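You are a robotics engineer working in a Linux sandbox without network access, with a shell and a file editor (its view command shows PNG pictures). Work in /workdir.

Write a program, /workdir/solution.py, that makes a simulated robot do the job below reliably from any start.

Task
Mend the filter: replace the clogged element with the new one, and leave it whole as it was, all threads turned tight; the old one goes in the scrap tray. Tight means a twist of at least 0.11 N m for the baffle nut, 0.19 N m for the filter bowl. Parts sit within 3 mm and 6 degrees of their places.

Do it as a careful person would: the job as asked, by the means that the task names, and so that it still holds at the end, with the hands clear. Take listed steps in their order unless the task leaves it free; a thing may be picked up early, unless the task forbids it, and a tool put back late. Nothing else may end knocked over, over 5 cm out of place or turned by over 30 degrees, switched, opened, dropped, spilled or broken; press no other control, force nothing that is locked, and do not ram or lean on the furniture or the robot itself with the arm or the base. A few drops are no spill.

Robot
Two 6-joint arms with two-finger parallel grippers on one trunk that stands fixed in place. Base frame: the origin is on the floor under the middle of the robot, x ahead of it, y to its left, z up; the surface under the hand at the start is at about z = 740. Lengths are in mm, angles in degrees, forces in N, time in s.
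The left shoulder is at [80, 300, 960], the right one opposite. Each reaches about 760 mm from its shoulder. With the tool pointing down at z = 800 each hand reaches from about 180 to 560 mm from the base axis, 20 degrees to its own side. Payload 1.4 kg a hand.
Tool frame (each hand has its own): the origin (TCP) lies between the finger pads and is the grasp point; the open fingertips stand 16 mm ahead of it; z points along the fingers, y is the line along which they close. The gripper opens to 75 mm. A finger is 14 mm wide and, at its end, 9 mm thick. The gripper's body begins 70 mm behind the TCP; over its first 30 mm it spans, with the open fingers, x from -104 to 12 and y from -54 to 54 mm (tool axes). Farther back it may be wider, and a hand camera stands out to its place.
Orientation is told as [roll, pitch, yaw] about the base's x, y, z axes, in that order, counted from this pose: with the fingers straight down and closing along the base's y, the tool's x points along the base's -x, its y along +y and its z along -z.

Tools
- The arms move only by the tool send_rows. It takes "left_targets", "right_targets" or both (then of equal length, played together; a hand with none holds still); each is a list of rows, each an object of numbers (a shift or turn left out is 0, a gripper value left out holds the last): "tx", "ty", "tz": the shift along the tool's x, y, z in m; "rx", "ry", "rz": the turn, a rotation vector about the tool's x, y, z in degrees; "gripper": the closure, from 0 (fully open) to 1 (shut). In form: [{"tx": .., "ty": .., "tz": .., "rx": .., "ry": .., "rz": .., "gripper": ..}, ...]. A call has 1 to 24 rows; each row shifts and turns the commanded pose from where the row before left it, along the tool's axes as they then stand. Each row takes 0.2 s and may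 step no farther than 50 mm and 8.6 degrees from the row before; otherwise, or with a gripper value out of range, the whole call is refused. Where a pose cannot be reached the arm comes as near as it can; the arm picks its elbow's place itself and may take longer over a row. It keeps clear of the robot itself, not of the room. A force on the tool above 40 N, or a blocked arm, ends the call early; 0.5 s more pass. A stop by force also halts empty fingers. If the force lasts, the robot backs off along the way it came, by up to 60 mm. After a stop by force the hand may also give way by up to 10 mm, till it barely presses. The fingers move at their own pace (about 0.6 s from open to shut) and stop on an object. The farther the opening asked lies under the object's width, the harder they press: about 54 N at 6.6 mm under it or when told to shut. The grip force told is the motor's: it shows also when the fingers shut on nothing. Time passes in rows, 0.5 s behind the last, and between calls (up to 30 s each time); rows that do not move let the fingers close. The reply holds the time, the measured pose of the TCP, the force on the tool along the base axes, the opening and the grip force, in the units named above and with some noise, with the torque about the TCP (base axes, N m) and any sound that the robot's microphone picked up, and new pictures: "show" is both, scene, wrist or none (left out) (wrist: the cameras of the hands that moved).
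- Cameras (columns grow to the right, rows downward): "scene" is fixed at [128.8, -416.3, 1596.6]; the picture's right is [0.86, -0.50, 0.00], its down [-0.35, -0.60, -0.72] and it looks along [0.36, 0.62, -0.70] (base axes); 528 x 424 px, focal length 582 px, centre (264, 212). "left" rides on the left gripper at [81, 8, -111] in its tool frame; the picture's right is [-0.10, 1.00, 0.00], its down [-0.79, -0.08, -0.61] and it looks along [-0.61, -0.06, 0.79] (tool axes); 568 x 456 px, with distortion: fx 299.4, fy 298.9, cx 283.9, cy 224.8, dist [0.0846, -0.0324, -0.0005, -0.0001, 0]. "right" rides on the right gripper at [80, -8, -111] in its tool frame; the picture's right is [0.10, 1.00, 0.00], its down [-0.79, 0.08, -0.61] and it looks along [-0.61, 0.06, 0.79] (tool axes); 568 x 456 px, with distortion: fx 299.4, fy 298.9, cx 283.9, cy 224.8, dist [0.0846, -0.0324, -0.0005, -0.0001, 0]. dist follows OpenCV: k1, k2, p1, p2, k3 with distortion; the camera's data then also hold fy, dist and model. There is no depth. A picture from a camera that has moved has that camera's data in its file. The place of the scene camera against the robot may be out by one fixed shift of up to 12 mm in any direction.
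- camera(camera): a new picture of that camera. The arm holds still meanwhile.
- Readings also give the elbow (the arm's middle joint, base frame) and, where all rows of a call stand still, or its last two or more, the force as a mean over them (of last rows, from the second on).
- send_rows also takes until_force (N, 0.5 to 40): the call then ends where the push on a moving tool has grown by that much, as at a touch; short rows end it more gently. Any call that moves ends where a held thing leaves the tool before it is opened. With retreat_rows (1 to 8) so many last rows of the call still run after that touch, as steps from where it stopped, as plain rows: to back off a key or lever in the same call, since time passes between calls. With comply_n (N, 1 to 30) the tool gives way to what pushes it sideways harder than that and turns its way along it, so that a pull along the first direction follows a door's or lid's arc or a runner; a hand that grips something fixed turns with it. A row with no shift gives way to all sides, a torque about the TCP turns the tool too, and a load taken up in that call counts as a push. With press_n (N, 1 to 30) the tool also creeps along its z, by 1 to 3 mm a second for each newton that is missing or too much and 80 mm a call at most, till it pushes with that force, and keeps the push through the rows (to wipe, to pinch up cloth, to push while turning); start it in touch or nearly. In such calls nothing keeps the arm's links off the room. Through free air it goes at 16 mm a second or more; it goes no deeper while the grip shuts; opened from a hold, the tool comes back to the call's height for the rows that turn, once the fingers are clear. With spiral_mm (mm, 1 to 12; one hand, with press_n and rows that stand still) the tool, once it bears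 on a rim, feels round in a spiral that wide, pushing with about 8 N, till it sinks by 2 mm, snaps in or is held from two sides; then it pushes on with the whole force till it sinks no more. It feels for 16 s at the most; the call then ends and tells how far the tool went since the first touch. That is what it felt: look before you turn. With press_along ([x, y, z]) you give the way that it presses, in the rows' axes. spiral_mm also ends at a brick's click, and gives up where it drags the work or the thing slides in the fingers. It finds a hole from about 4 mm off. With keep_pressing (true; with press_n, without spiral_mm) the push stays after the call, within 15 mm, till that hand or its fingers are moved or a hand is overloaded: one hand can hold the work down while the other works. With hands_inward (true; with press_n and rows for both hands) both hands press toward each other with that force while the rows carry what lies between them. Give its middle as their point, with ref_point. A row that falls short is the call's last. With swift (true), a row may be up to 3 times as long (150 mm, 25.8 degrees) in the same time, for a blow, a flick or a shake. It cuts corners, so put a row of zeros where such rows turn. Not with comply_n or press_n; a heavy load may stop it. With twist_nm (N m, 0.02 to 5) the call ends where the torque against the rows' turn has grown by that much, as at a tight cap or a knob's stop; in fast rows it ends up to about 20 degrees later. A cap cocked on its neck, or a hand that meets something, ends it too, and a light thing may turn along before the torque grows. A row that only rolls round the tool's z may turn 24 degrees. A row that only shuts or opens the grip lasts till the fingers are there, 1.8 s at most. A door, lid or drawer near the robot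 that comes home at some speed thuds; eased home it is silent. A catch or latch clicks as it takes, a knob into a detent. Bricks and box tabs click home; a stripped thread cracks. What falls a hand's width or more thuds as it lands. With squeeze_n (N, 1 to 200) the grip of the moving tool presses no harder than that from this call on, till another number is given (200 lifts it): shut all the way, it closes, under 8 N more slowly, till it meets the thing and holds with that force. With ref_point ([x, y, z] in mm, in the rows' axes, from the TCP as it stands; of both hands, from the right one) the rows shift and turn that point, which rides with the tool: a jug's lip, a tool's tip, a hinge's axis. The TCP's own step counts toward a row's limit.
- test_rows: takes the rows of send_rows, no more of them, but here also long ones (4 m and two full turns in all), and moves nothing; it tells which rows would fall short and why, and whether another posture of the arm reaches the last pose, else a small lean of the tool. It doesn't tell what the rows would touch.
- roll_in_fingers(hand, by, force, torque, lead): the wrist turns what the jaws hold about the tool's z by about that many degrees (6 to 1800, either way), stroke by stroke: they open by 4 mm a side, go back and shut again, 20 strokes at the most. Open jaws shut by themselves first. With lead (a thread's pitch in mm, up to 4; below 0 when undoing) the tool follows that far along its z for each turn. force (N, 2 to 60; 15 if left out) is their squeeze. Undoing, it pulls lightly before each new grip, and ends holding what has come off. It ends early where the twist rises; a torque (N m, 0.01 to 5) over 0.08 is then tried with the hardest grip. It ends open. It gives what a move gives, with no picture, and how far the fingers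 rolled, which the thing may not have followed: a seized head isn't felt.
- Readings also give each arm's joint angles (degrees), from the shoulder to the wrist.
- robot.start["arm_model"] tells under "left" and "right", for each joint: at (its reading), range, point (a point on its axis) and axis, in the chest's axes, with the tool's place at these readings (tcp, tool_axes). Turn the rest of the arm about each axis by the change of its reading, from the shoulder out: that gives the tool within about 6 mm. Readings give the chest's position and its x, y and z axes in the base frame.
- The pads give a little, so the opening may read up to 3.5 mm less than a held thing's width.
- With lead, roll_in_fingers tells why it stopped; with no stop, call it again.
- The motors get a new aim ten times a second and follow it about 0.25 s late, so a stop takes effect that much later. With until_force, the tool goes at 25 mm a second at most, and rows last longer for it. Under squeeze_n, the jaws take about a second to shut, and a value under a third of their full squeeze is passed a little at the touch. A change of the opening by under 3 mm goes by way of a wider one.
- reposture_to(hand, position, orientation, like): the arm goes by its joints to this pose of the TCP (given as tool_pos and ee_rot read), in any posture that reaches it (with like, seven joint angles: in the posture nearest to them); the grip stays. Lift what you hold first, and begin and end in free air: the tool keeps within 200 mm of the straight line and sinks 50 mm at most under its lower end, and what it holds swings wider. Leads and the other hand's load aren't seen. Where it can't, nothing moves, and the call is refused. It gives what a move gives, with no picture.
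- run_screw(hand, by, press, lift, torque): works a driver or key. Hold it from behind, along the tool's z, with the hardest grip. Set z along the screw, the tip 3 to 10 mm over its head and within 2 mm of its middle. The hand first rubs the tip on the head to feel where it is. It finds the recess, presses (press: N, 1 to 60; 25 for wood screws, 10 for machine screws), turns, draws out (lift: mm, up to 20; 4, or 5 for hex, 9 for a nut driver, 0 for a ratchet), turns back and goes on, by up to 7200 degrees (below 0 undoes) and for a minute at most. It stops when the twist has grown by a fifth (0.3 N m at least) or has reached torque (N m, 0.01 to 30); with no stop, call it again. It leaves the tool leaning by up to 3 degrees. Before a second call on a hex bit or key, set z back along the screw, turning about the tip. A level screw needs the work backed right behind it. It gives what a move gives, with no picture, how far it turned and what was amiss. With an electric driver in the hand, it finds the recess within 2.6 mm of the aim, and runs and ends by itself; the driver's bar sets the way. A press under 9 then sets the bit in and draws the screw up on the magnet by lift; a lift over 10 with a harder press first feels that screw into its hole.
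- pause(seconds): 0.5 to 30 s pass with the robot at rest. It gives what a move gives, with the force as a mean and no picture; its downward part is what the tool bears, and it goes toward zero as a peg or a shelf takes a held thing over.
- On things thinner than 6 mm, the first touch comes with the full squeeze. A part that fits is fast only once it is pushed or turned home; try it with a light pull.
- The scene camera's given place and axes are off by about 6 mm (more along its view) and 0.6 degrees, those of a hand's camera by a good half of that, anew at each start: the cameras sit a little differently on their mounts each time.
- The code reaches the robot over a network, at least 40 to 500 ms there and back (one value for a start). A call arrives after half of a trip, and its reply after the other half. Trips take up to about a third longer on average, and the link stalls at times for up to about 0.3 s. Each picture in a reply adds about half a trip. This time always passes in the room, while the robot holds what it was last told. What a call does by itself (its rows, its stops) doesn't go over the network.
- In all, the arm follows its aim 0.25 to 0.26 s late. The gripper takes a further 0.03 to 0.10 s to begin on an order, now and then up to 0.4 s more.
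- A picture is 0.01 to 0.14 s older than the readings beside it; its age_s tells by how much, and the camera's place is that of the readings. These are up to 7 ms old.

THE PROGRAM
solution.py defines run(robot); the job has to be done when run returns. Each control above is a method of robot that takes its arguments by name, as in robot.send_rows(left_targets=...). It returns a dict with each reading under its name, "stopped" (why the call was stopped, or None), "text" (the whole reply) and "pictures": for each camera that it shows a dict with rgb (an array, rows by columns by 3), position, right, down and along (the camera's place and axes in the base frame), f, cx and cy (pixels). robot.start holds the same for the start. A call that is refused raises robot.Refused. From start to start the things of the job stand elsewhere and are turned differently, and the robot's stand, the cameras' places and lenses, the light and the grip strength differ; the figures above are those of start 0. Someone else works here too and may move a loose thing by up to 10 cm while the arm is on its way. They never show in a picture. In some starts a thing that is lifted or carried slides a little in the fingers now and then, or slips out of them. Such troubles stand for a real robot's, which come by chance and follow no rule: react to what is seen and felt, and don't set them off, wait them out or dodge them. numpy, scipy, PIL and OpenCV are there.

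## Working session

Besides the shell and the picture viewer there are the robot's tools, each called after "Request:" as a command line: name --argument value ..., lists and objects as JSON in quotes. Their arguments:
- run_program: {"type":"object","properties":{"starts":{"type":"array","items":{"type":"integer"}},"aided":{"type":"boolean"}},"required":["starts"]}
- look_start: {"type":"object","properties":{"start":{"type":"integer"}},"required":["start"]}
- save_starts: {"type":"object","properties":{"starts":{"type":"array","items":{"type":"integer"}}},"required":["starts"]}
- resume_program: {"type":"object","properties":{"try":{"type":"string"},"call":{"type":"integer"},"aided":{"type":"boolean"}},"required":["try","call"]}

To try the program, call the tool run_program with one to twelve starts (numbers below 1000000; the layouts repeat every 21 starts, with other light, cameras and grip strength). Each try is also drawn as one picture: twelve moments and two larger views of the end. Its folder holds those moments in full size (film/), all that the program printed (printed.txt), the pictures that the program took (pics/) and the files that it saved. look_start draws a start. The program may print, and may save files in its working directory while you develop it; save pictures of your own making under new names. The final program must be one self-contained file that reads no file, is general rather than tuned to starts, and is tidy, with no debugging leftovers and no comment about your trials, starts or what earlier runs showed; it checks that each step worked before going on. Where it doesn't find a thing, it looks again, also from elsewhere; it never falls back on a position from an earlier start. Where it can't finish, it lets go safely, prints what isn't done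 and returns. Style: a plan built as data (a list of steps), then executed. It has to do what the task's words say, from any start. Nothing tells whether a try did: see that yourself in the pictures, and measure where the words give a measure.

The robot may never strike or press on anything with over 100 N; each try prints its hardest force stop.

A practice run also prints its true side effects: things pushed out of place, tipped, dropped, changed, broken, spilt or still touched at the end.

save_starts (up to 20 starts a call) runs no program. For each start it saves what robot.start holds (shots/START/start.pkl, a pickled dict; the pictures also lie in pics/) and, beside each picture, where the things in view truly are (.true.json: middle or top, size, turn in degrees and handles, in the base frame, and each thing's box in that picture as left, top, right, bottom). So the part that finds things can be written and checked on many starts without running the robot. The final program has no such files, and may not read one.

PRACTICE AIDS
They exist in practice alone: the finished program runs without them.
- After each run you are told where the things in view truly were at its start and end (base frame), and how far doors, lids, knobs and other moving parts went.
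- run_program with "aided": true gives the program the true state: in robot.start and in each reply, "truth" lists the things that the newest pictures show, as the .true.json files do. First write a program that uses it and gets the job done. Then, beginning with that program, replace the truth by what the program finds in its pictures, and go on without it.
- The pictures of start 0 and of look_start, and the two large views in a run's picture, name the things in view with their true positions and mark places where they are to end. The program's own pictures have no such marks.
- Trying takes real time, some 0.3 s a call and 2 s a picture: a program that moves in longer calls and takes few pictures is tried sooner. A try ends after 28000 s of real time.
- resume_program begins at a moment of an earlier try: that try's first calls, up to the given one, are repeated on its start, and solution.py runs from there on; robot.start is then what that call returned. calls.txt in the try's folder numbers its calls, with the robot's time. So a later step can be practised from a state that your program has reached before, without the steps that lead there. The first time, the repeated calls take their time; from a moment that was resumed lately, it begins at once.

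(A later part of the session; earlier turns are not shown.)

View /workdir/dev/z.png

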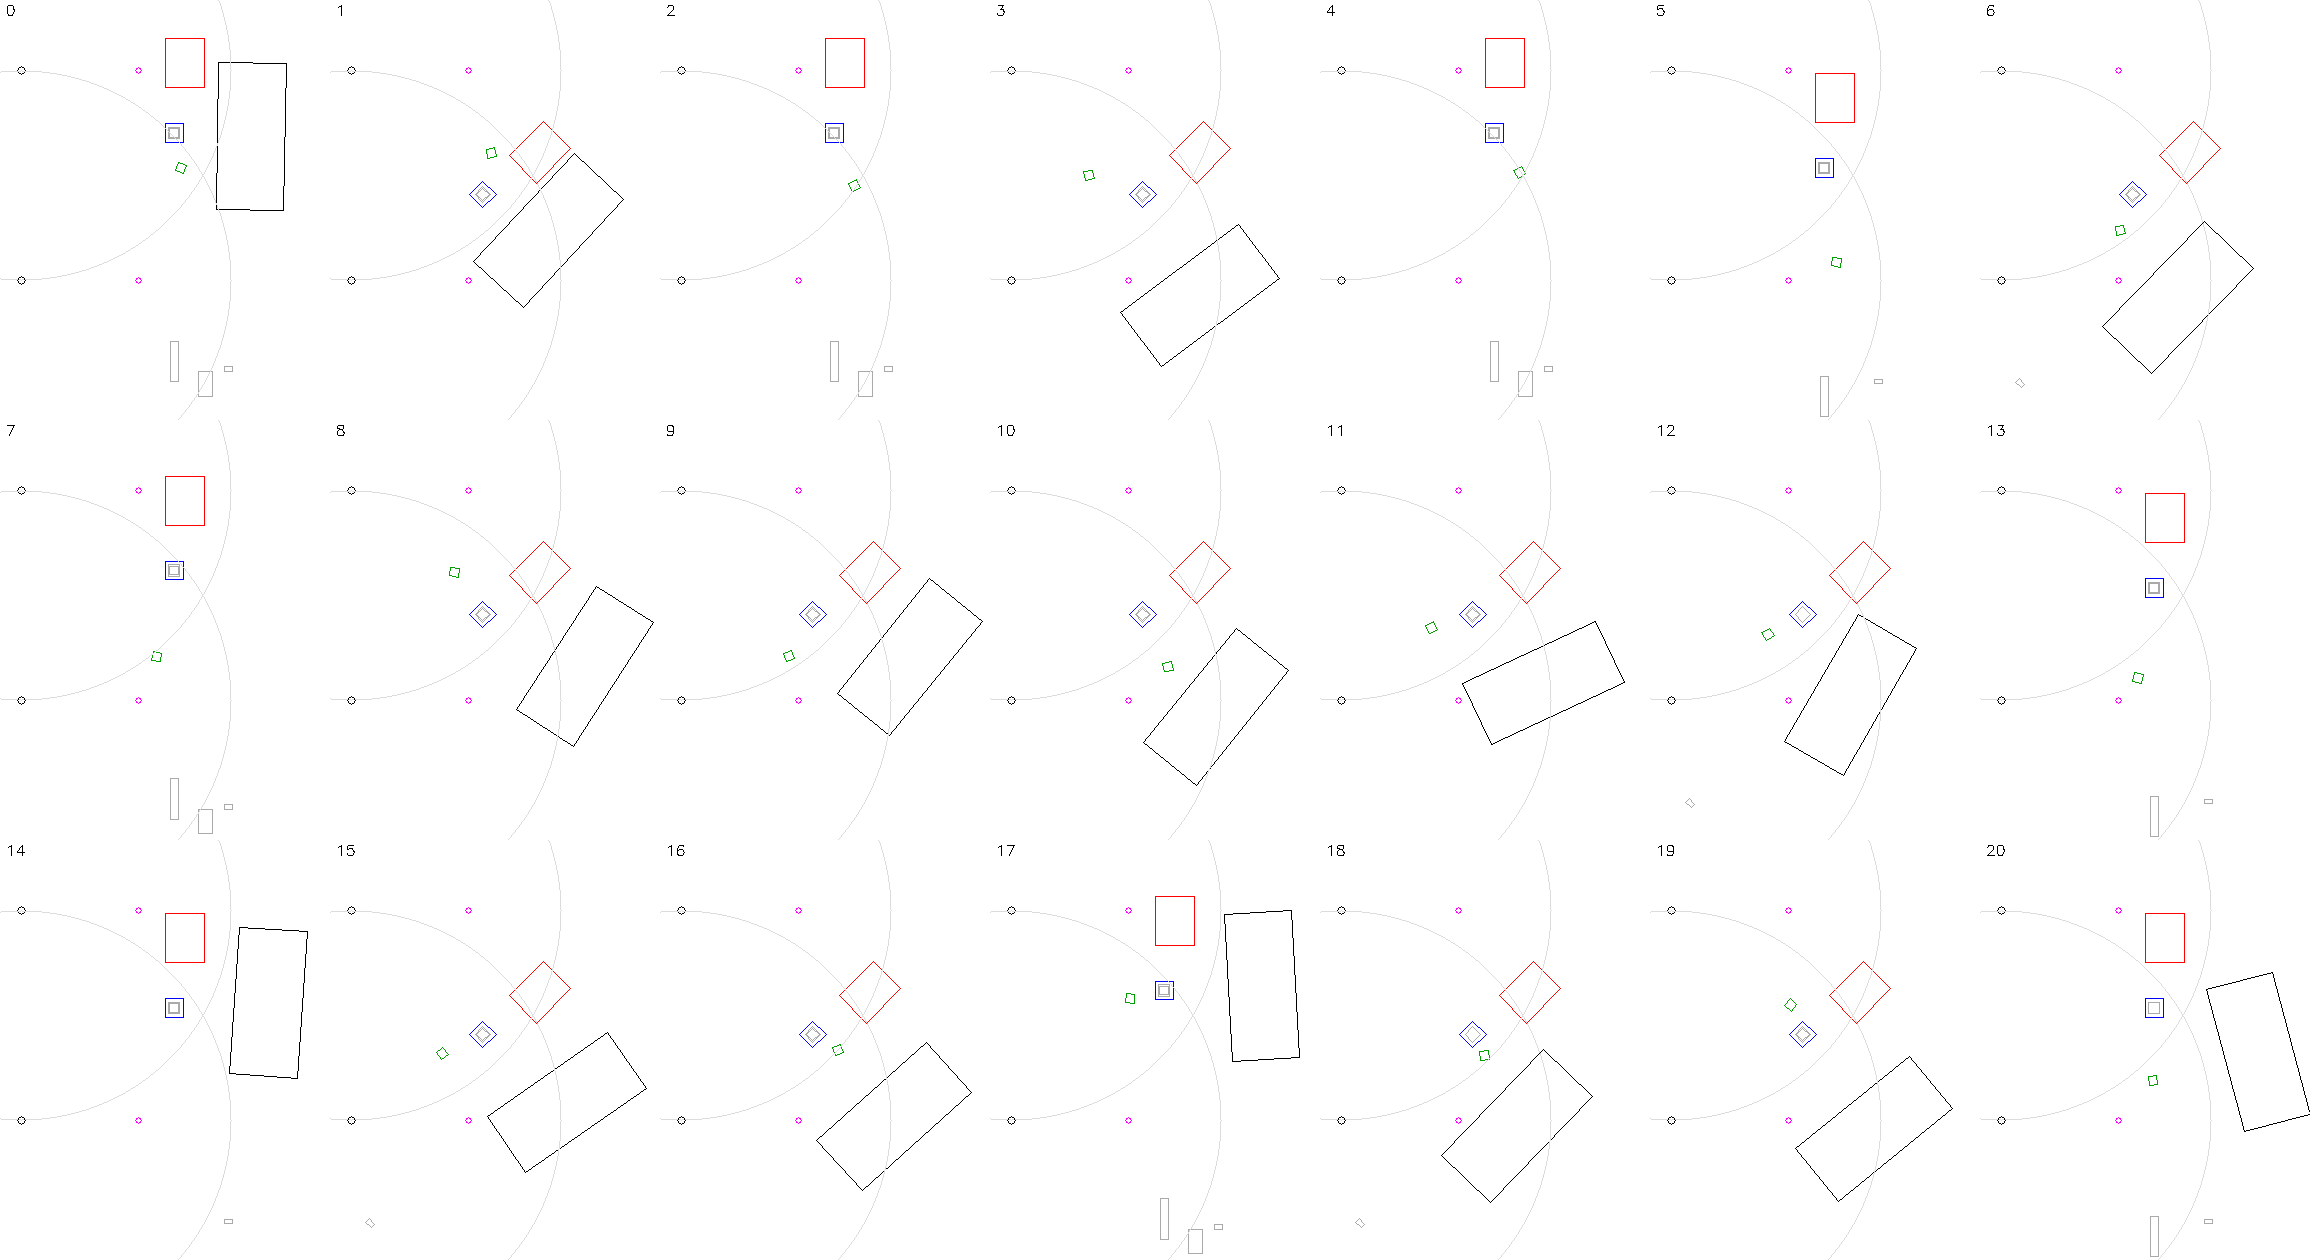

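```bash
cd /workdir && ls . parts dev runs && cat parts/p1_vision.py
```

```text
.:
__pycache__
dev
parts
pics
runs
shots
solution.py
start0

dev:
ba.py
bundle.py
common.py
crop.py
e1.py
e2.py
e3.py
e4.py
e5.py
eng.py
fil.py
fing.py
fr.py
fr2.py
kin.py
lay.py
lib.py
m.py
m0.png
m1.png
mk.sh
mont.py
sh.py
summ.py
t.py
tri.py
xlib.py
z.png

parts:
dbg.py
p1_vision.py
p2_arm.py
p3_models.py

runs:
003_start2
004_start2
005_start5
006_start2
007_start2
008_start3
009_start3
010_start3
import cv2
import numpy as np
from numpy.linalg import inv, norm
from scipy.spatial.transform import Rotation

UP = np.array([0.0, 0.0, 1.0])
DOWN_TOOL = np.diag([-1.0, 1.0, -1.0])
LIGHT, RED, BLUE = np.eye(3)


# ------------------------------------------------------------------ poses

def turn(vector):
    """Rotation matrix of a rotation vector in degrees."""
    return cv2.Rodrigues(np.radians(np.asarray(vector, float)))[0]


def turn_of(rotation):
    return np.degrees(Rotation.from_matrix(rotation).as_rotvec())


def frame(position=(0, 0, 0), rotation=np.eye(3)):
    pose = np.eye(4)
    pose[:3, :3], pose[:3, 3] = rotation, position
    return pose


def apply(pose, points):
    return np.asarray(points, float) @ pose[:3, :3].T + pose[:3, 3]


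def shifted(pose, twist):
    """The pose moved by twist[:3] and turned on the spot by twist[3:], in the outer axes."""
    twist = np.r_[twist, np.zeros(6 - len(twist))]
    return frame(pose[:3, 3] + twist[:3], turn(twist[3:]) @ pose[:3, :3])


def gap(start, goal):
    """The twist that takes one pose to another."""
    return np.r_[goal[:3, 3] - start[:3, 3], turn_of(goal[:3, :3] @ start[:3, :3].T)]


def heading(vector):
    return np.degrees(np.arctan2(vector[1], vector[0]))


def level(angle):
    return np.array([np.cos(np.radians(angle)), np.sin(np.radians(angle)), 0.0])


def tool_at(point, yaw, tilt):
    """Tool pose whose fingers lean from straight down by tilt toward the heading yaw."""
    return frame(point, turn([0, 0, yaw]) @ turn([0, -tilt, 0]) @ DOWN_TOOL)


# ------------------------------------------------------------------ edges and pictures
# An edge sample has four rows: point, tangent, outward direction, and the mix of the
# channels LIGHT, RED and BLUE that rises outward.

def line(start, end, outward, mix, count):
    start, end = np.array(start, float), np.array(end, float)
    edges = np.zeros((count, 4, 3))
    edges[:, 0] = start + np.outer((np.arange(count) + 0.5) / count, end - start)
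    edges[:, 1], edges[:, 2], edges[:, 3] = (end - start) / norm(end - start), outward, mix
    return edges


def arc(radius, z, middle, half, outward, mix, count):
    """Part of a circle round the z axis; outward is given as (radial, axial)."""
    radial = np.array([level(middle + half * (2 * (i + 0.5) / count - 1)) for i in range(count)])
    edges = np.zeros((count, 4, 3))
    edges[:, 0], edges[:, 1] = radius * radial + z * UP, np.cross(UP, radial)
    edges[:, 2], edges[:, 3] = outward[0] * radial + outward[1] * UP, mix
    return edges


def flanks(eye, radius, low, high, mix, count):
    """The two straight outlines of a cylinder round the z axis."""
    half = np.degrees(np.arccos(min(radius / max(norm(eye[:2]), 1e-6), 0.99)))
    sides = [level(heading(eye) + sign * half) for sign in (-1, 1)]
    return np.concatenate([line(radius * u + low * UP, radius * u + high * UP, u, mix, count) for u in sides])


def drum(radius, low, high):
    return np.array([radius * level(a) + z * UP for a in range(0, 360, 20) for z in (low, high)])


def block(half_x, half_y, low, high):
    return np.array([(i * half_x, j * half_y, z) for i in (-1, 1) for j in (-1, 1) for z in (low, high)], float)


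def carried(pose, edges):
    edges = edges.copy()
    edges[:, :3] = edges[:, :3] @ pose[:3, :3].T
    edges[:, 0] += pose[:3, 3]
    return edges


class Shot:
    """One picture: its lens, its pose, and the part of it that the hand hides."""

    def __init__(self, picture):
        self.rgb = np.asarray(picture["rgb"])
        r, g, b = np.moveaxis(self.rgb.astype(np.float32), 2, 0)
        self.channels = cv2.GaussianBlur(np.dstack([(r + g + b) / 3, r - g, b - (r + g) / 2]), (0, 0), 0.6)
        self.focal = np.array([picture["f"], picture.get("fy", picture["f"])])
        self.centre = np.array([picture["cx"], picture["cy"]])
        self.dist = np.array(picture.get("dist", np.zeros(5)), float)
        self.size = np.array(self.rgb.shape[1::-1])
        u, _, vt = np.linalg.svd(np.array([picture["right"], picture["down"], picture["along"]]).T)
        self.pose = frame(picture["position"], u @ vt)
        self.hidden = np.zeros(self.rgb.shape[:2], np.uint8)

    def project(self, points):
        """Pixels of points given in the camera's frame."""
        xy = points[..., :2] / np.maximum(points[..., 2:], 1)
        r2 = np.minimum((xy ** 2).sum(-1, keepdims=True), 2.5)
        k1, k2, skew = self.dist[0], self.dist[1], self.dist[[3, 2]]
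        xy = xy * (1 + k1 * r2 + k2 * r2 ** 2 + 2 * (xy @ skew)[..., None]) + r2 * skew
        return xy * self.focal + self.centre

    def sample(self, pixels):
        pixels = pixels.astype(np.float32)
        return cv2.remap(self.channels, pixels[..., 0], pixels[..., 1], cv2.INTER_LINEAR,
                         borderMode=cv2.BORDER_REPLICATE)

    def cover(self, solids, grow=2):
        """Mask of convex solids given in the camera's frame."""
        mask = np.zeros(self.rgb.shape[:2], np.uint8)
        for solid in solids:
            hull = cv2.convexHull(np.round(self.project(solid)).clip(-3000, 3000).astype(np.int32))
            cv2.fillConvexPoly(mask, hull, 1)
            if grow:
                cv2.polylines(mask, [hull], True, 1, 2 * grow)
        return mask

    def shows(self, points, mask):
        pixels = np.round(self.project(points)).astype(int)
        inside = ((pixels >= 3) & (pixels < self.size - 3)).all(-1) & (points[..., 2] > 20)
        pixels = pixels.clip(0, self.size - 1)
        return inside & (mask[pixels[..., 1], pixels[..., 0]] == 0)

    def visible(self, view, layers):
        """Of layers [(edges, solids in front of them)], the samples that can be seen."""
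        return np.concatenate([
            edges[self.shows(apply(view, edges[:, 0]), self.hidden | self.cover([apply(view, s) for s in solids]))]
            for edges, solids in layers])

    def normals(self, edges):
        pixels = self.project(edges[:, 0])
        tangent = self.project(edges[:, 0] + 0.2 * edges[:, 1]) - pixels
        outward = self.project(edges[:, 0] + 0.2 * edges[:, 2]) - pixels
        normal = tangent[:, ::-1] * [1, -1] / (norm(tangent, axis=1, keepdims=True) + 1e-9)
        return pixels, normal * np.where((normal * outward).sum(1) < 0, -1, 1)[:, None]

    def steps(self, pixels, normal, mix, span):
        """Offset and height of the best step in the picture along each normal."""
        offsets = np.arange(-span - 1, span + 1.01, 0.5)
        ray = pixels[:, None] + normal[:, None] * offsets[:, None]
        along = (normal[:, ::-1] * [1, -1])[:, None]
        profile = sum(np.einsum("ijk,ik->ij", self.sample(ray + k * along), mix) for k in (-1, 0, 1)) / 3
        slope = profile[:, 2:] - profile[:, :-2]
        before, here, after = slope[:, :-2], slope[:, 1:-1], slope[:, 2:]
        offsets = offsets[2:-2]
        merit = np.where((here >= before) & (here > after), here, 0) * np.exp(-0.5 * (offsets / span) ** 2)
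        best = np.arange(len(merit)), merit.argmax(1)
        a, b, c = before[best], here[best], after[best]
        found = merit.max(1) > 0
        fine = np.where(found, 0.25 * (a - c) / np.minimum(a - 2 * b + c, -1e-6), 0)
        return offsets[best[1]] + fine, np.where(found, b, 0)


class Fit:
    """The pose of an edge model in a picture.

    outline(eye) gives the model's layers as seen from eye; view(x) gives its pose in the
    camera for the unknowns x, which are expected at zero with the given covariance.
    """

    def __init__(self, shot, outline, view, covariance, reach=0, tries=3):
        self.shot, self.outline, self.view = shot, outline, view
        self.prior = inv(covariance)
        self.x, self.information = np.zeros(len(covariance)), np.zeros_like(covariance)
        self.share, self.count, self.merit = 0.0, 0, -np.inf
        for x in self.guesses(reach, tries):
            self.refine(x)

    def linearise(self, x):
        view = self.view(x)
        edges = self.shot.visible(view, self.outline(inv(view)[:3, 3]))
        pixels, normal = self.shot.normals(carried(view, edges))
        moved = [self.shot.project(apply(self.view(x + 0.01 * step), edges[:, 0])) for step in np.eye(len(x))]
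        return edges, pixels, normal, (np.stack(moved, -1) - pixels[..., None]) / 0.01

    def guesses(self, reach, tries):
        """Starting values: zero, and the best shifts of the whole outline within reach pixels."""
        zero = np.zeros(len(self.x))
        edges, pixels, normal, motion = self.linearise(zero)
        if not reach or len(edges) < 8:
            return [zero]
        ticks = np.arange(-reach, reach + 0.1, 2.0)
        shifts = np.stack(np.meshgrid(ticks, ticks), -1).reshape(-1, 1, 2)
        contrast = self.shot.sample(pixels + shifts + 2 * normal) - self.shot.sample(pixels + shifts - 2 * normal)
        merit = np.einsum("ijk,jk->ij", contrast, edges[:, 3]).clip(-15, 15).mean(1)
        motion = motion.reshape(-1, len(zero))
        guesses = [zero]
        for _ in range(tries):
            shift = shifts[merit.argmax(), 0]
            merit[norm(shifts[:, 0] - shift, axis=1) < 7] = -np.inf
            guesses.append(np.linalg.solve(motion.T @ motion / len(edges) + self.prior,
                                           motion.T @ np.tile(shift, len(edges)) / len(edges)))
        return guesses

    def refine(self, x):
        for span in (7, 5, 3.5, 2.5, 2, 2):
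            edges, pixels, normal, motion = self.linearise(x)
            if len(edges) < 8:
                return
            offset, height = self.shot.steps(pixels, normal, edges[:, 3], span)
            jacobian = np.einsum("ijk,ij->ik", motion, normal)
            step = np.zeros(len(x))
            for _ in range(3):
                miss = offset - jacobian @ step
                weight = np.clip((height - 1) / 3, 0, 1) / (1 + (3 * miss / span) ** 2) / 0.8 ** 2
                information = jacobian.T @ (jacobian * weight[:, None])
                step = np.linalg.solve(information + self.prior, jacobian.T @ (weight * offset) - self.prior @ x)
            x = x + step
        good = (np.abs(miss) < 0.9) & (height > 1.5)
        merit = (np.clip(height / 5, 0, 1) * np.exp(-miss ** 2)).mean() - 0.004 * x @ self.prior @ x
        if merit > self.merit:
            self.x, self.information, self.merit = x, information, merit
            self.share, self.count = good.mean(), good.sum()
            self.debug = pixels, pixels + normal * offset[:, None], good
```

```bash
cd /workdir && cat parts/p2_arm.py
```

```text
# ------------------------------------------------------------------ the hand

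class Trouble(Exception):
    """A step did not work."""


def finger_outline(width):
    edges = []
    for s in (-1, 1):
        def at(x, thickness, z):
            return x, s * (width / 2 + thickness), z
        edges += [line(at(6.6, 3.23, 12.5), at(6.6, 7.35, -10.7), (0, s, 0), LIGHT, 10),
                  line(at(6.6, 8.27, -13.65), at(6.6, 19.97, -41.7), (0, s, 0), LIGHT, 12),
                  line(at(-13.4, 0.84, 10.5), at(-23.5, 0.84, -3), (0, -s, 0), LIGHT, 6),
                  line(at(-23.5, 0.84, -3), at(-37.3, 0.84, -25), (0, -s, 0), LIGHT, 8),
                  line(at(6.6, 0.5, 15), at(6.6, 2, 15), UP, LIGHT, 3)]
    return [(np.concatenate(edges), [])]


def hand_solids(width):
    """Fingers and body as convex solids in the tool's frame."""
    tip = [(7, 0, 15), (7, 3, 15), (-8, 0, 16), (-8, 3, 16), (7, 8, -12), (7, 0, -12), (-29, 0, -12)]
    root = [(7, 0, -12), (7, 8, -12), (-29, 0, -12), (7, 25, -51), (7, 27, -60), (7, 0, -60), (-55, 0, -60),
            (-55, 27, -60)]
    fingers = [(np.array(part) + [0, width / 2, 0]) * [1, s, 1] for part in (tip, root) for s in (-1, 1)]
    return fingers + [block(56, 56, -100, -56) - [44, 0, 0]]


class Arm:
    """One arm: its kinematics, the error of its readings, and moves that allow for its friction."""

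    STIFFNESS = np.radians([80.0, 80.0, 80.0, 10.0, 10.0, 10.0])  # N m per degree
    BAND = np.array([0.2, 1.25, 0.85, 0.65, 0.6, 0.5])
    FINE = np.array([0.04, 0.05, 0.06, 0.12, 0.12, 0.2])
    MARGIN = 7.0

    def __init__(self, robot, side):
        self.robot, self.side = robot, side
        start = robot.start
        model = start["arm_model"][side]
        real = norm(model["axis"], axis=1) > 0.5
        chest = frame(start["chest position"], np.array(start["chest axes"]).T)
        self.zero = np.array(model["at"])[real]
        self.limits = np.array(model["range"])[real] + [self.MARGIN, -self.MARGIN]
        self.pivots = apply(chest, np.array(model["point"])[real])
        self.axes = np.array(model["axis"])[real] @ chest[:3, :3].T
        self.axes /= norm(self.axes, axis=1, keepdims=True)
        self.rest = self.aim = self.told(start)
        self.q = self.aim_q = self.zero
        self.friction = np.c_[np.zeros(6), self.BAND]
        self.unsure = np.array([np.diag([0.3 * band, 0.3 * band]) ** 2 for band in self.BAND])
        self.error = np.zeros(18)
        self.doubt = np.diag(np.r_[np.full(6, 0.5), 6, 6, 6, 2.5, 2.5, 2.5, 1.5, 1.5, 1.5, 1.5, 1.5, 1.5] ** 2)
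        self.seen_q = self.zero
        self.mount = inv(self.rest) @ Shot(start["pictures"][side]).pose
        self.read(start)

    def told(self, reply):
        lean = Rotation.from_euler("xyz", reply[self.side + "_ee_rot"], degrees=True).as_matrix()
        return frame(reply[self.side + "_tool_pos"], lean @ DOWN_TOOL)

    def read(self, reply):
        self.reply = reply
        self.q = self.solve(self.told(reply), self.q, limited=False)[0]
        self.width = reply[self.side + "_width"]

    def forward(self, q):
        """The tool's pose by the motors, and its twist per degree of each joint."""
        chain, axes, pivots = np.eye(4), [], []
        for axis, pivot, angle in zip(self.axes, self.pivots, q - self.zero):
            axes.append(chain[:3, :3] @ axis)
            pivots.append(apply(chain, pivot))
            rotation = turn(axis * angle)
            chain = chain @ frame(pivot - rotation @ pivot, rotation)
        pose = chain @ self.rest
        return pose, np.c_[np.radians(np.cross(axes, pose[:3, 3] - np.array(pivots))), axes].T

    def error_basis(self, q):
        """The reading's error is made of joint offsets, a twist fixed in the room and one fixed in the tool."""
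        pose, jacobian = self.forward(q)
        return pose, jacobian, np.c_[jacobian, np.eye(6), np.kron(np.eye(2), pose[:3, :3])]

    def true_forward(self, q):
        pose, jacobian, basis = self.error_basis(q)
        return shifted(pose, basis @ self.error), jacobian

    @property
    def pose(self):
        return self.true_forward(self.q)[0]

    def solve(self, goal, q, forward=None, limited=True):
        """Joint angles for a pose, and whether they reach it."""
        scale = np.array([1, 1, 1, 3.5, 3.5, 3.5])
        for _ in range(30):
            pose, jacobian = (forward or self.forward)(q)
            miss, jacobian = scale * gap(pose, goal), scale[:, None] * jacobian
            if norm(miss) < 0.02:
                return q, True
            step = np.linalg.solve(jacobian.T @ jacobian + 0.01 * np.eye(6), jacobian.T @ miss)
            q = q + step * min(1, 25 / np.abs(step).max())
            if limited:
                q = q.clip(*self.limits.T)
        return q, False

    def joints(self, goal, q=None):
        q, reached = self.solve(goal, self.q if q is None else q, self.true_forward)
        return q if reached and q[2] > 28 else None

    def call(self, rows, **options):
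        reply = self.robot.send_rows(**{self.side + "_targets": rows}, **options)
        self.read(reply)
        note(self, reply)
        return reply

    def sync(self):
        """Makes the motors' aim known, by setting it to where the tool is."""
        self.aim, self.aim_q = self.told(self.reply), self.q
        self.read(self.robot.reposture_to(hand=self.side, position=self.reply[self.side + "_tool_pos"],
                                          orientation=self.reply[self.side + "_ee_rot"]))
        note(self, self.reply)

    def rows_to(self, q):
        """Rows that take the motors' aim to these joint angles."""
        twist = gap(self.aim, self.forward(q)[0])
        count = int(max(norm(twist[:3]) / 48, norm(twist[3:]) / 8.5)) + 1
        rows = []
        for _ in range(count):
            shift, rotation = (twist / count).reshape(2, 3) @ self.aim[:3, :3]
            rows.append(dict(zip(("tx", "ty", "tz", "rx", "ry", "rz"), np.r_[shift / 1000, rotation].tolist())))
            self.aim = shifted(self.aim, twist / count)
        self.aim_q = q
        return rows

    def lean(self, q, force):
        """How far the aims must lie beyond q for the tool to push with this force."""
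        return np.degrees(self.forward(q)[1][:3].T @ force) / 1000 / self.STIFFNESS

    def follow(self, poses, wait=0, push=0.0, jaws=None, squeeze=200, free=True):
        """Sets the jaws, then moves through the poses, pushing down with push newtons.

        Each joint's aim leads it by its friction, which is learnt from moves through free air.
        """
        path, start = [self.q], self.q
        for pose in poses:
            path.append(self.joints(pose, path[-1]))
            if path[-1] is None:
                raise Trouble("a pose is out of reach")
        rows = [] if jaws is None else [{"gripper": 1 - jaws / 75}]
        sense, run = np.zeros(6), np.zeros(6)
        for before, q in zip(path, path[1:]):
            step = q - before
            run = np.where(run * step > 0, run + step, step)
            sense = np.where(np.abs(run) > self.FINE, np.sign(run), 0.5 * sense)
            rows += self.rows_to(q + self.friction[:, 0] + sense * self.friction[:, 1] + self.lean(q, -push * UP))
        rows += [{"tx": 0.0} for _ in range(wait)]
        for first in range(0, len(rows), 24):
            self.call(rows[first:first + 24], **({"squeeze_n": squeeze} if jaws is not None else {}))
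        self.unsure += np.diag([1, 0.3]) * (0.05 ** 2 + (0.008 * np.abs(self.q - start).max()) ** 2)
        if free and wait and poses:
            for i in np.flatnonzero(np.abs(sense) == 1):
                how = np.array([1, sense[i]])
                noise = 0.1 ** 2 + (0.05 * step[i]) ** 2
                gain = self.unsure[i] @ how / (how @ self.unsure[i] @ how + noise)
                self.friction[i] += gain * np.clip(path[-1][i] - self.q[i], -1, 1)
                self.unsure[i] -= np.outer(gain, how @ self.unsure[i])
            self.friction[:, 1] = self.friction[:, 1].clip(0.4 * self.BAND, 2 * self.BAND)

    def line_to(self, goal, start=None, speed=25.0):
        start = self.pose if start is None else start
        twist = gap(start, goal)
        count = int(max(norm(twist[:3]) / speed, norm(twist[3:]) / 7.0)) + 1
        return [shifted(start, twist * (i + 1) / count) for i in range(count)]

    def move(self, goal, speed=25.0, wait=2, **options):
        self.follow(self.line_to(goal, speed=speed), wait, **options)

    def settle(self, goal, within=0.8, tries=3):
        for _ in range(tries):
            twist = gap(self.pose, goal)
            if norm(twist[:3]) < within and norm(twist[3:]) < within:
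                break
            self.follow([goal], wait=2)

    def jaws(self, width, squeeze=200):
        self.follow([], jaws=width, squeeze=squeeze)

    def look(self):
        shot = Shot(self.robot.camera(camera=self.side)["pictures"][self.side])
        shot.pose = self.pose @ self.mount
        shot.hidden = shot.cover([apply(inv(self.mount), s) for s in hand_solids(self.width)], 3)
        note_shot(self, shot)
        return shot

    def find_fingers(self, shot):
        """Sets the camera's place on the hand from where the fingers show."""
        hidden, shot.hidden = shot.hidden, np.zeros_like(shot.hidden)
        mount = self.mount
        fit = Fit(shot, lambda eye: finger_outline(self.width), lambda x: inv(mount @ frame(x[:3], turn(x[3:]))),
                  np.diag([2.5, 2.5, 5, 0.3, 0.3, 0.3]) ** 2, reach=20)
        shot.hidden = hidden
        if fit.share > 0.85:
            self.mount = inv(fit.view(fit.x))
        return fit

    def locate(self, shot, outline, place, reach=14):
        """Corrects the arm's readings from a picture of a fixed thing that stands at place."""
        pose, _, basis = self.error_basis(self.q)
        guess = shifted(pose, basis @ self.error)
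        drift = min(np.abs(self.q - self.seen_q).max() / 40, 1.0)
        doubt = self.doubt.copy()
        doubt[6:12, 6:12] += np.diag([0.5, 0.5, 0.5, 0.15, 0.15, 0.15]) ** 2 * (1 + 5 * drift)
        covariance = basis @ doubt @ basis.T
        fit = Fit(shot, outline, lambda x: inv(shifted(guess, x) @ self.mount) @ place, covariance, reach)
        note_fit("locate", fit)
        if fit.share > 0.6 and fit.count > 15:
            gain = doubt @ basis.T @ inv(covariance)
            self.error = self.error + gain @ fit.x
            self.doubt = doubt - gain @ (covariance - inv(fit.prior + fit.information)) @ gain.T
            self.seen_q = self.q
            shot.pose = self.pose @ self.mount
        return fit
```

```bash
cd /workdir && cat parts/p3_models.py parts/dbg.py dev/mk.sh dev/common.py dev/lib.py
```

```text
# ------------------------------------------------------------------ the things

HEAD = [block(29, 29, 5, 57), block(34, 21, 5, 36), block(10, 50, 24, 44)]


def base_outline(eye, above=()):
    """The filter's plate and label; the origin is on the table under its axis."""
    plate = []
    for side, depth, half in ((0, 40, 60), (180, 40, 60), (90, 60, 40), (270, 60, 40)):
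        out, along = level(side), level(side + 90) * (half - 2)
        near = eye @ out > depth + 0.15 * eye[2]
        top = out * depth + 4.8 * UP
        if near:
            plate.append(line(out * depth - along, out * depth + along, out, RED + 0.3 * LIGHT, int(half * 0.4)))
        else:
            plate.append(line(top - along, top + along, out, RED, int(half * 0.4)))
    layers = [(np.concatenate(plate), HEAD + [drum(27, 55, 68)] + list(above))]
    if -eye[0] - 28 > 0.3 * norm(eye - [-28, 0, 46]):
        label = [line((-28.4, -19, z), (-28.4, 19, z), s * UP, -LIGHT, 10) for z, s in ((41.1, -1), (51.7, 1))]
        label += [line((-28.4, s * 21.4, 42.5), (-28.4, s * 21.4, 50), (0, s, 0), -LIGHT, 4) for s in (-1, 1)]
        layers.append((np.concatenate(label), list(above[1:])))
    return layers


def bowl_outline(eye):
    """The bowl's blue ring and black knob; the origin is at its open end."""
    front = heading(eye)
    ring = [arc(26.25, 9.85, front, 70, (0, -1), -BLUE, 16), arc(23.8, 28.2, front, 70, (0, 1), -BLUE, 16),
            flanks(eye, 26.25, 12, 26, -BLUE, 6)]
    knob = [flanks(eye, 5.5, 84, 91, LIGHT, 3), arc(5.5, 82.8, front, 50, (0, -1), LIGHT, 3),
            arc(5.5, 91.9, front + 180, 50, (0, 1), LIGHT, 3)]
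    return [(np.concatenate(ring + knob), [])]


def lifted(outline, eye, height):
    up = frame(height * UP)
    return [(carried(up, edges), [apply(up, s) for s in solids]) for edges, solids in outline(eye - height * UP)]


def whole_outline(eye):
    return base_outline(eye, [drum(27, 55, 142)]) + lifted(bowl_outline, eye, 58)


def open_outline(eye, above=()):
    """The filter without its bowl."""
    rim = arc(23.2, 67.4, heading(eye), 115, (1, 0), LIGHT, 30)
    return base_outline(eye, [drum(17, 60, 112)] + list(above)) + [(rim, [drum(13, 64, 96)] + list(above))]


def nut_outline(eye):
    front = heading(eye)
    return [(np.concatenate([arc(15.2, 0, front, 80, (1, -1), LIGHT, 20), flanks(eye, 15.83, 2, 11, LIGHT, 4),
                             arc(15.2, 12.7, front + 180, 80, (1, 1), LIGHT, 20)]), [])]


def element_outline(eye):
    front = heading(eye)
    return [(np.concatenate([arc(12.5, 0, front, 70, (1, -1), RED - LIGHT, 12), flanks(eye, 12.5, 2, 30, RED - LIGHT, 10),
                             arc(12.5, 32, front + 180, 80, (1, 1), RED - LIGHT, 14),
                             arc(8.9, 32, front, 180, (1, 0), LIGHT, 20)]), [])]


import pickle, os
np.set_printoptions(precision=2, suppress=True, linewidth=220)
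LOG = []
SHOTS = []
QUIET = [False]


def note(arm, reply):
    h = arm.side
    r = {k: v for k, v in reply.items() if k not in ("pictures",)}
    LOG.append(dict(side=h, q=arm.q.copy(), aim=arm.aim_q.copy(), pose=arm.pose, reply=r, error=arm.error.copy(), friction=arm.friction.copy()))
    extra = [x for x in reply["text"].split("\n") if not x.startswith(("left_", "right_", "time", "chest", "left joints", "right joints"))]
    if not QUIET[0] or extra or reply["stopped"]:
        print(f"  {arm.robot.count} t={reply['time']:.1f} {h[0]} p={arm.pose[:3, 3]} lead={arm.aim_q - arm.q} F={reply[h + '_force']} T={reply[h + '_ft_torque']} w={arm.width} g={reply[h + '_grasp_force']}", reply["stopped"] or "", extra or "")


def note_shot(arm, shot):
    shot.index = len(SHOTS)
    SHOTS.append(dict(side=arm.side, shot=dict(vars(shot), channels=None), q=arm.q.copy(), width=arm.width, mount=arm.mount, told=arm.forward(arm.q)[0], pose=arm.pose, time=arm.reply["time"], truth=getattr(arm.robot, "last_truth", None), fits=[]))


def note_fit(name, fit):
    print(f"  fit#{getattr(fit.shot, 'index', -1)} {name} x={fit.x} share={fit.share:.2f} n={fit.count} merit={fit.merit:.2f}")
    if hasattr(fit.shot, "index"):
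        SHOTS[fit.shot.index]["fits"].append((name, fit.view(fit.x), getattr(fit, "debug", None), fit.share))


class Spy:
    def __init__(self, robot):
        self.robot, self.start, self.Refused = robot, robot.start, robot.Refused
        self.last_truth = robot.start.get("truth")
        self.count = 0

    def __getattr__(self, name):
        def call(**kw):
            r = getattr(self.robot, name)(**kw)
            self.count += 1
            if "truth" in r:
                self.last_truth = r["truth"]
            return r
        return call


def truth(robot, name):
    for t in robot.last_truth or []:
        if t["name"] == name and "centre" in t:
            return t


def show_truth(robot, *names):
    for n in names:
        t = truth(robot, n)
        if t:
            print("  TRUTH", n, t["centre"], "yaw", t["yaw"], "tilt", t["tilt"], t["foot_top_z"])


def dump(**more):
    pickle.dump(dict(log=LOG, shots=SHOTS, **more), open("log.pkl", "wb"))


def checkpoint(name, robot, state):
    flat = lambda o: {"__class__": type(o).__name__, **{k: flat(v) for k, v in vars(o).items() if k != "robot"}} if type(o).__name__ in CLASSES else \
        {k: flat(v) for k, v in o.items() if k != "pictures"} if isinstance(o, dict) else [flat(v) for v in o] if isinstance(o, list) else o
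    pickle.dump((robot.count, flat(state)), open(f"cp_{name}.pkl", "wb"))
    print(f"CHECKPOINT {name} call {robot.count}")


CLASSES = ("Arm", "Job", "Survey")


def restore(path, robot):
    import glob
    robot.count, state = pickle.load(open(glob.glob("/workdir/runs/" + path)[0], "rb"))
    def build(o):
        if isinstance(o, dict) and "__class__" in o:
            new = object.__new__(globals()[o["__class__"]])
            vars(new).update({k: build(v) for k, v in o.items() if k != "__class__"}, robot=robot)
            return new
        return {k: build(v) for k, v in o.items()} if isinstance(o, dict) else [build(v) for v in o] if isinstance(o, list) else o
    return build(state)
cd /workdir; cat parts/p1_vision.py parts/p2_arm.py parts/p3_models.py parts/dbg.py "$@" > solution.py; python3 -m py_compile solution.py


def swing(point, y0, y1, tilt=30, rise=0, step=7.2):
    n = int(abs(y1 - y0) / step) + 1
    return [tool_at(point + UP * rise * (i + 1) / n, y0 + (y1 - y0) * (i + 1) / n, tilt) for i in range(n)]


def goto(a, point, yaw=None, tilt=30, **kw):
    g = tool_at(point, heading(point - a.pivots[0]) if yaw is None else yaw, tilt)
    a.move(g, **kw)
    return g


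def unscrew(a, place, z, pitch, squeeze, width, outline, name, most=14, half=65):
    C = place[:3, 3]; yaw = heading(C - a.pivots[0]); last = yaw; h = 0
    for k in range(most):
        print("stroke", k)
        P = C + (z + h) * UP
        a.follow(swing(P, last, yaw - half), wait=2, jaws=width if k else None)
        if k in (0, 1, 4):
            a.locate(a.look(), outline, place); show_truth(a.robot, name)
            a.settle(tool_at(P, yaw - half, 30), 1.5, 2)
        rise = pitch * 2 * half / 360
        a.follow(swing(P, yaw - half, yaw + half, rise=rise), wait=1, jaws=0, squeeze=squeeze, free=False)
        h += rise; last = yaw + half
        if k in (0, 2):
            a.locate(a.look(), outline, place); show_truth(a.robot, name)
        p0 = a.pose
        a.follow([shifted(p0, [0, 0, 4]), shifted(p0, [0, 0, 8])], wait=2, free=False)
        print("    rise", a.pose[2, 3] - p0[2, 3])
        if a.pose[2, 3] - p0[2, 3] > 4:
            return h
        a.call(a.rows_to(a.q))


def held(a, shot, outline, grip, reach=10):
    fit = Fit(shot, outline, lambda x: inv(a.mount) @ shifted(grip, x), np.diag([3, 1, 3, .7, 2, .7]) ** 2, reach)
    note_fit("held", fit)
    return shifted(grip, fit.x)


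def attitude(pose):
    return f"{pose[:3, 3]} axis {np.degrees(pose[:2, 2])}"


def hold_at(grip, point, yaw):
    """tool pose that puts the part upright at point"""
    up = grip[:3, 2]
    rough = tool_at(point, yaw, np.degrees(np.arctan2(-up[0], -up[2])))
    return frame(point - rough[:3, :3] @ grip[:3, 3], rough[:3, :3])


def orbit(pose, centre, by, rise=0, step=7.2):
    n = int(abs(by) / step) + 1
    return [frame(centre + rise * (i + 1) / n * UP, turn([0, 0, by * (i + 1) / n])) @ frame(-centre) @ pose for i in range(n)]


def tz(a, n=1):
    v = []
    for _ in range(n):
        a.read(a.robot.pause(seconds=0.5)); v.append(a.reply[a.side + "_ft_torque"])
    print("    T", np.array(v).T.tolist(), a.reply[a.side + "_grasp_force"], [x for x in a.reply["text"].split("\n") if not x.startswith(("left", "right", "time", "chest"))])


def lift_test(a):
    p0 = a.pose
    a.follow([shifted(p0, [0, 0, 4]), shifted(p0, [0, 0, 8])], wait=2, free=False)
    rise = a.pose[2, 3] - p0[2, 3]
    print("    rise", rise)
    if rise < 4:
        a.call(a.rows_to(a.q))
    return rise > 4
import pickle,sys,glob
for f in sorted(glob.glob('/workdir/parts/p*.py'))+['/workdir/parts/dbg.py']: exec(compile(open(f).read(),f,'exec'))
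class Fake:
    def __init__(s,start): s.start=start
def start_of(n): return pickle.load(open(f'/workdir/shots/{n}/start.pkl','rb'))
def load(run):
    d=pickle.load(open(glob.glob(f'/workdir/runs/{run}*/log.pkl')[0],'rb'))
    return d
def shot_of(rec):
    v=rec['shot'];s=Shot(dict(rgb=v['rgb'],f=v['focal'][0],fy=v['focal'][1],cx=v['centre'][0],cy=v['centre'][1],dist=v['dist'],right=v['pose'][:3,0],down=v['pose'][:3,1],along=v['pose'][:3,2],position=v['pose'][:3,3]));s.hidden=v['hidden'];return s
def draw(rgb,Es,k=3,box=None,txt=''):
    im=cv2.resize((255*(rgb/255)**.7).astype(np.uint8),None,fx=k,fy=k,interpolation=cv2.INTER_CUBIC)
    for uv,col in Es:
        for p in uv:
            if np.abs(p).max()<2000: cv2.circle(im,tuple(np.round(((p+.5)*k-.5)*8).astype(int)),7,col,-1,cv2.LINE_AA,3)
    im=im if box is None else im[int(box[1]*k):int(box[3]*k),int(box[0]*k):int(box[2]*k)].copy()
    cv2.putText(im,txt,(3,14),0,.5,(255,255,0),1);return im
def sheet(ims,n,name='/workdir/dev/z.png'):
    ims=list(ims)+[np.zeros_like(ims[0])]*(-len(ims)%n)
    cv2.imwrite(name,np.vstack([np.hstack(ims[i:i+n]) for i in range(0,len(ims),n)])[...,::-1])
def dots(debug):
    if debug is None: return []
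    a,b,g=debug;return [(a[g],(0,255,0)),(a[~g],(255,0,0))]
```

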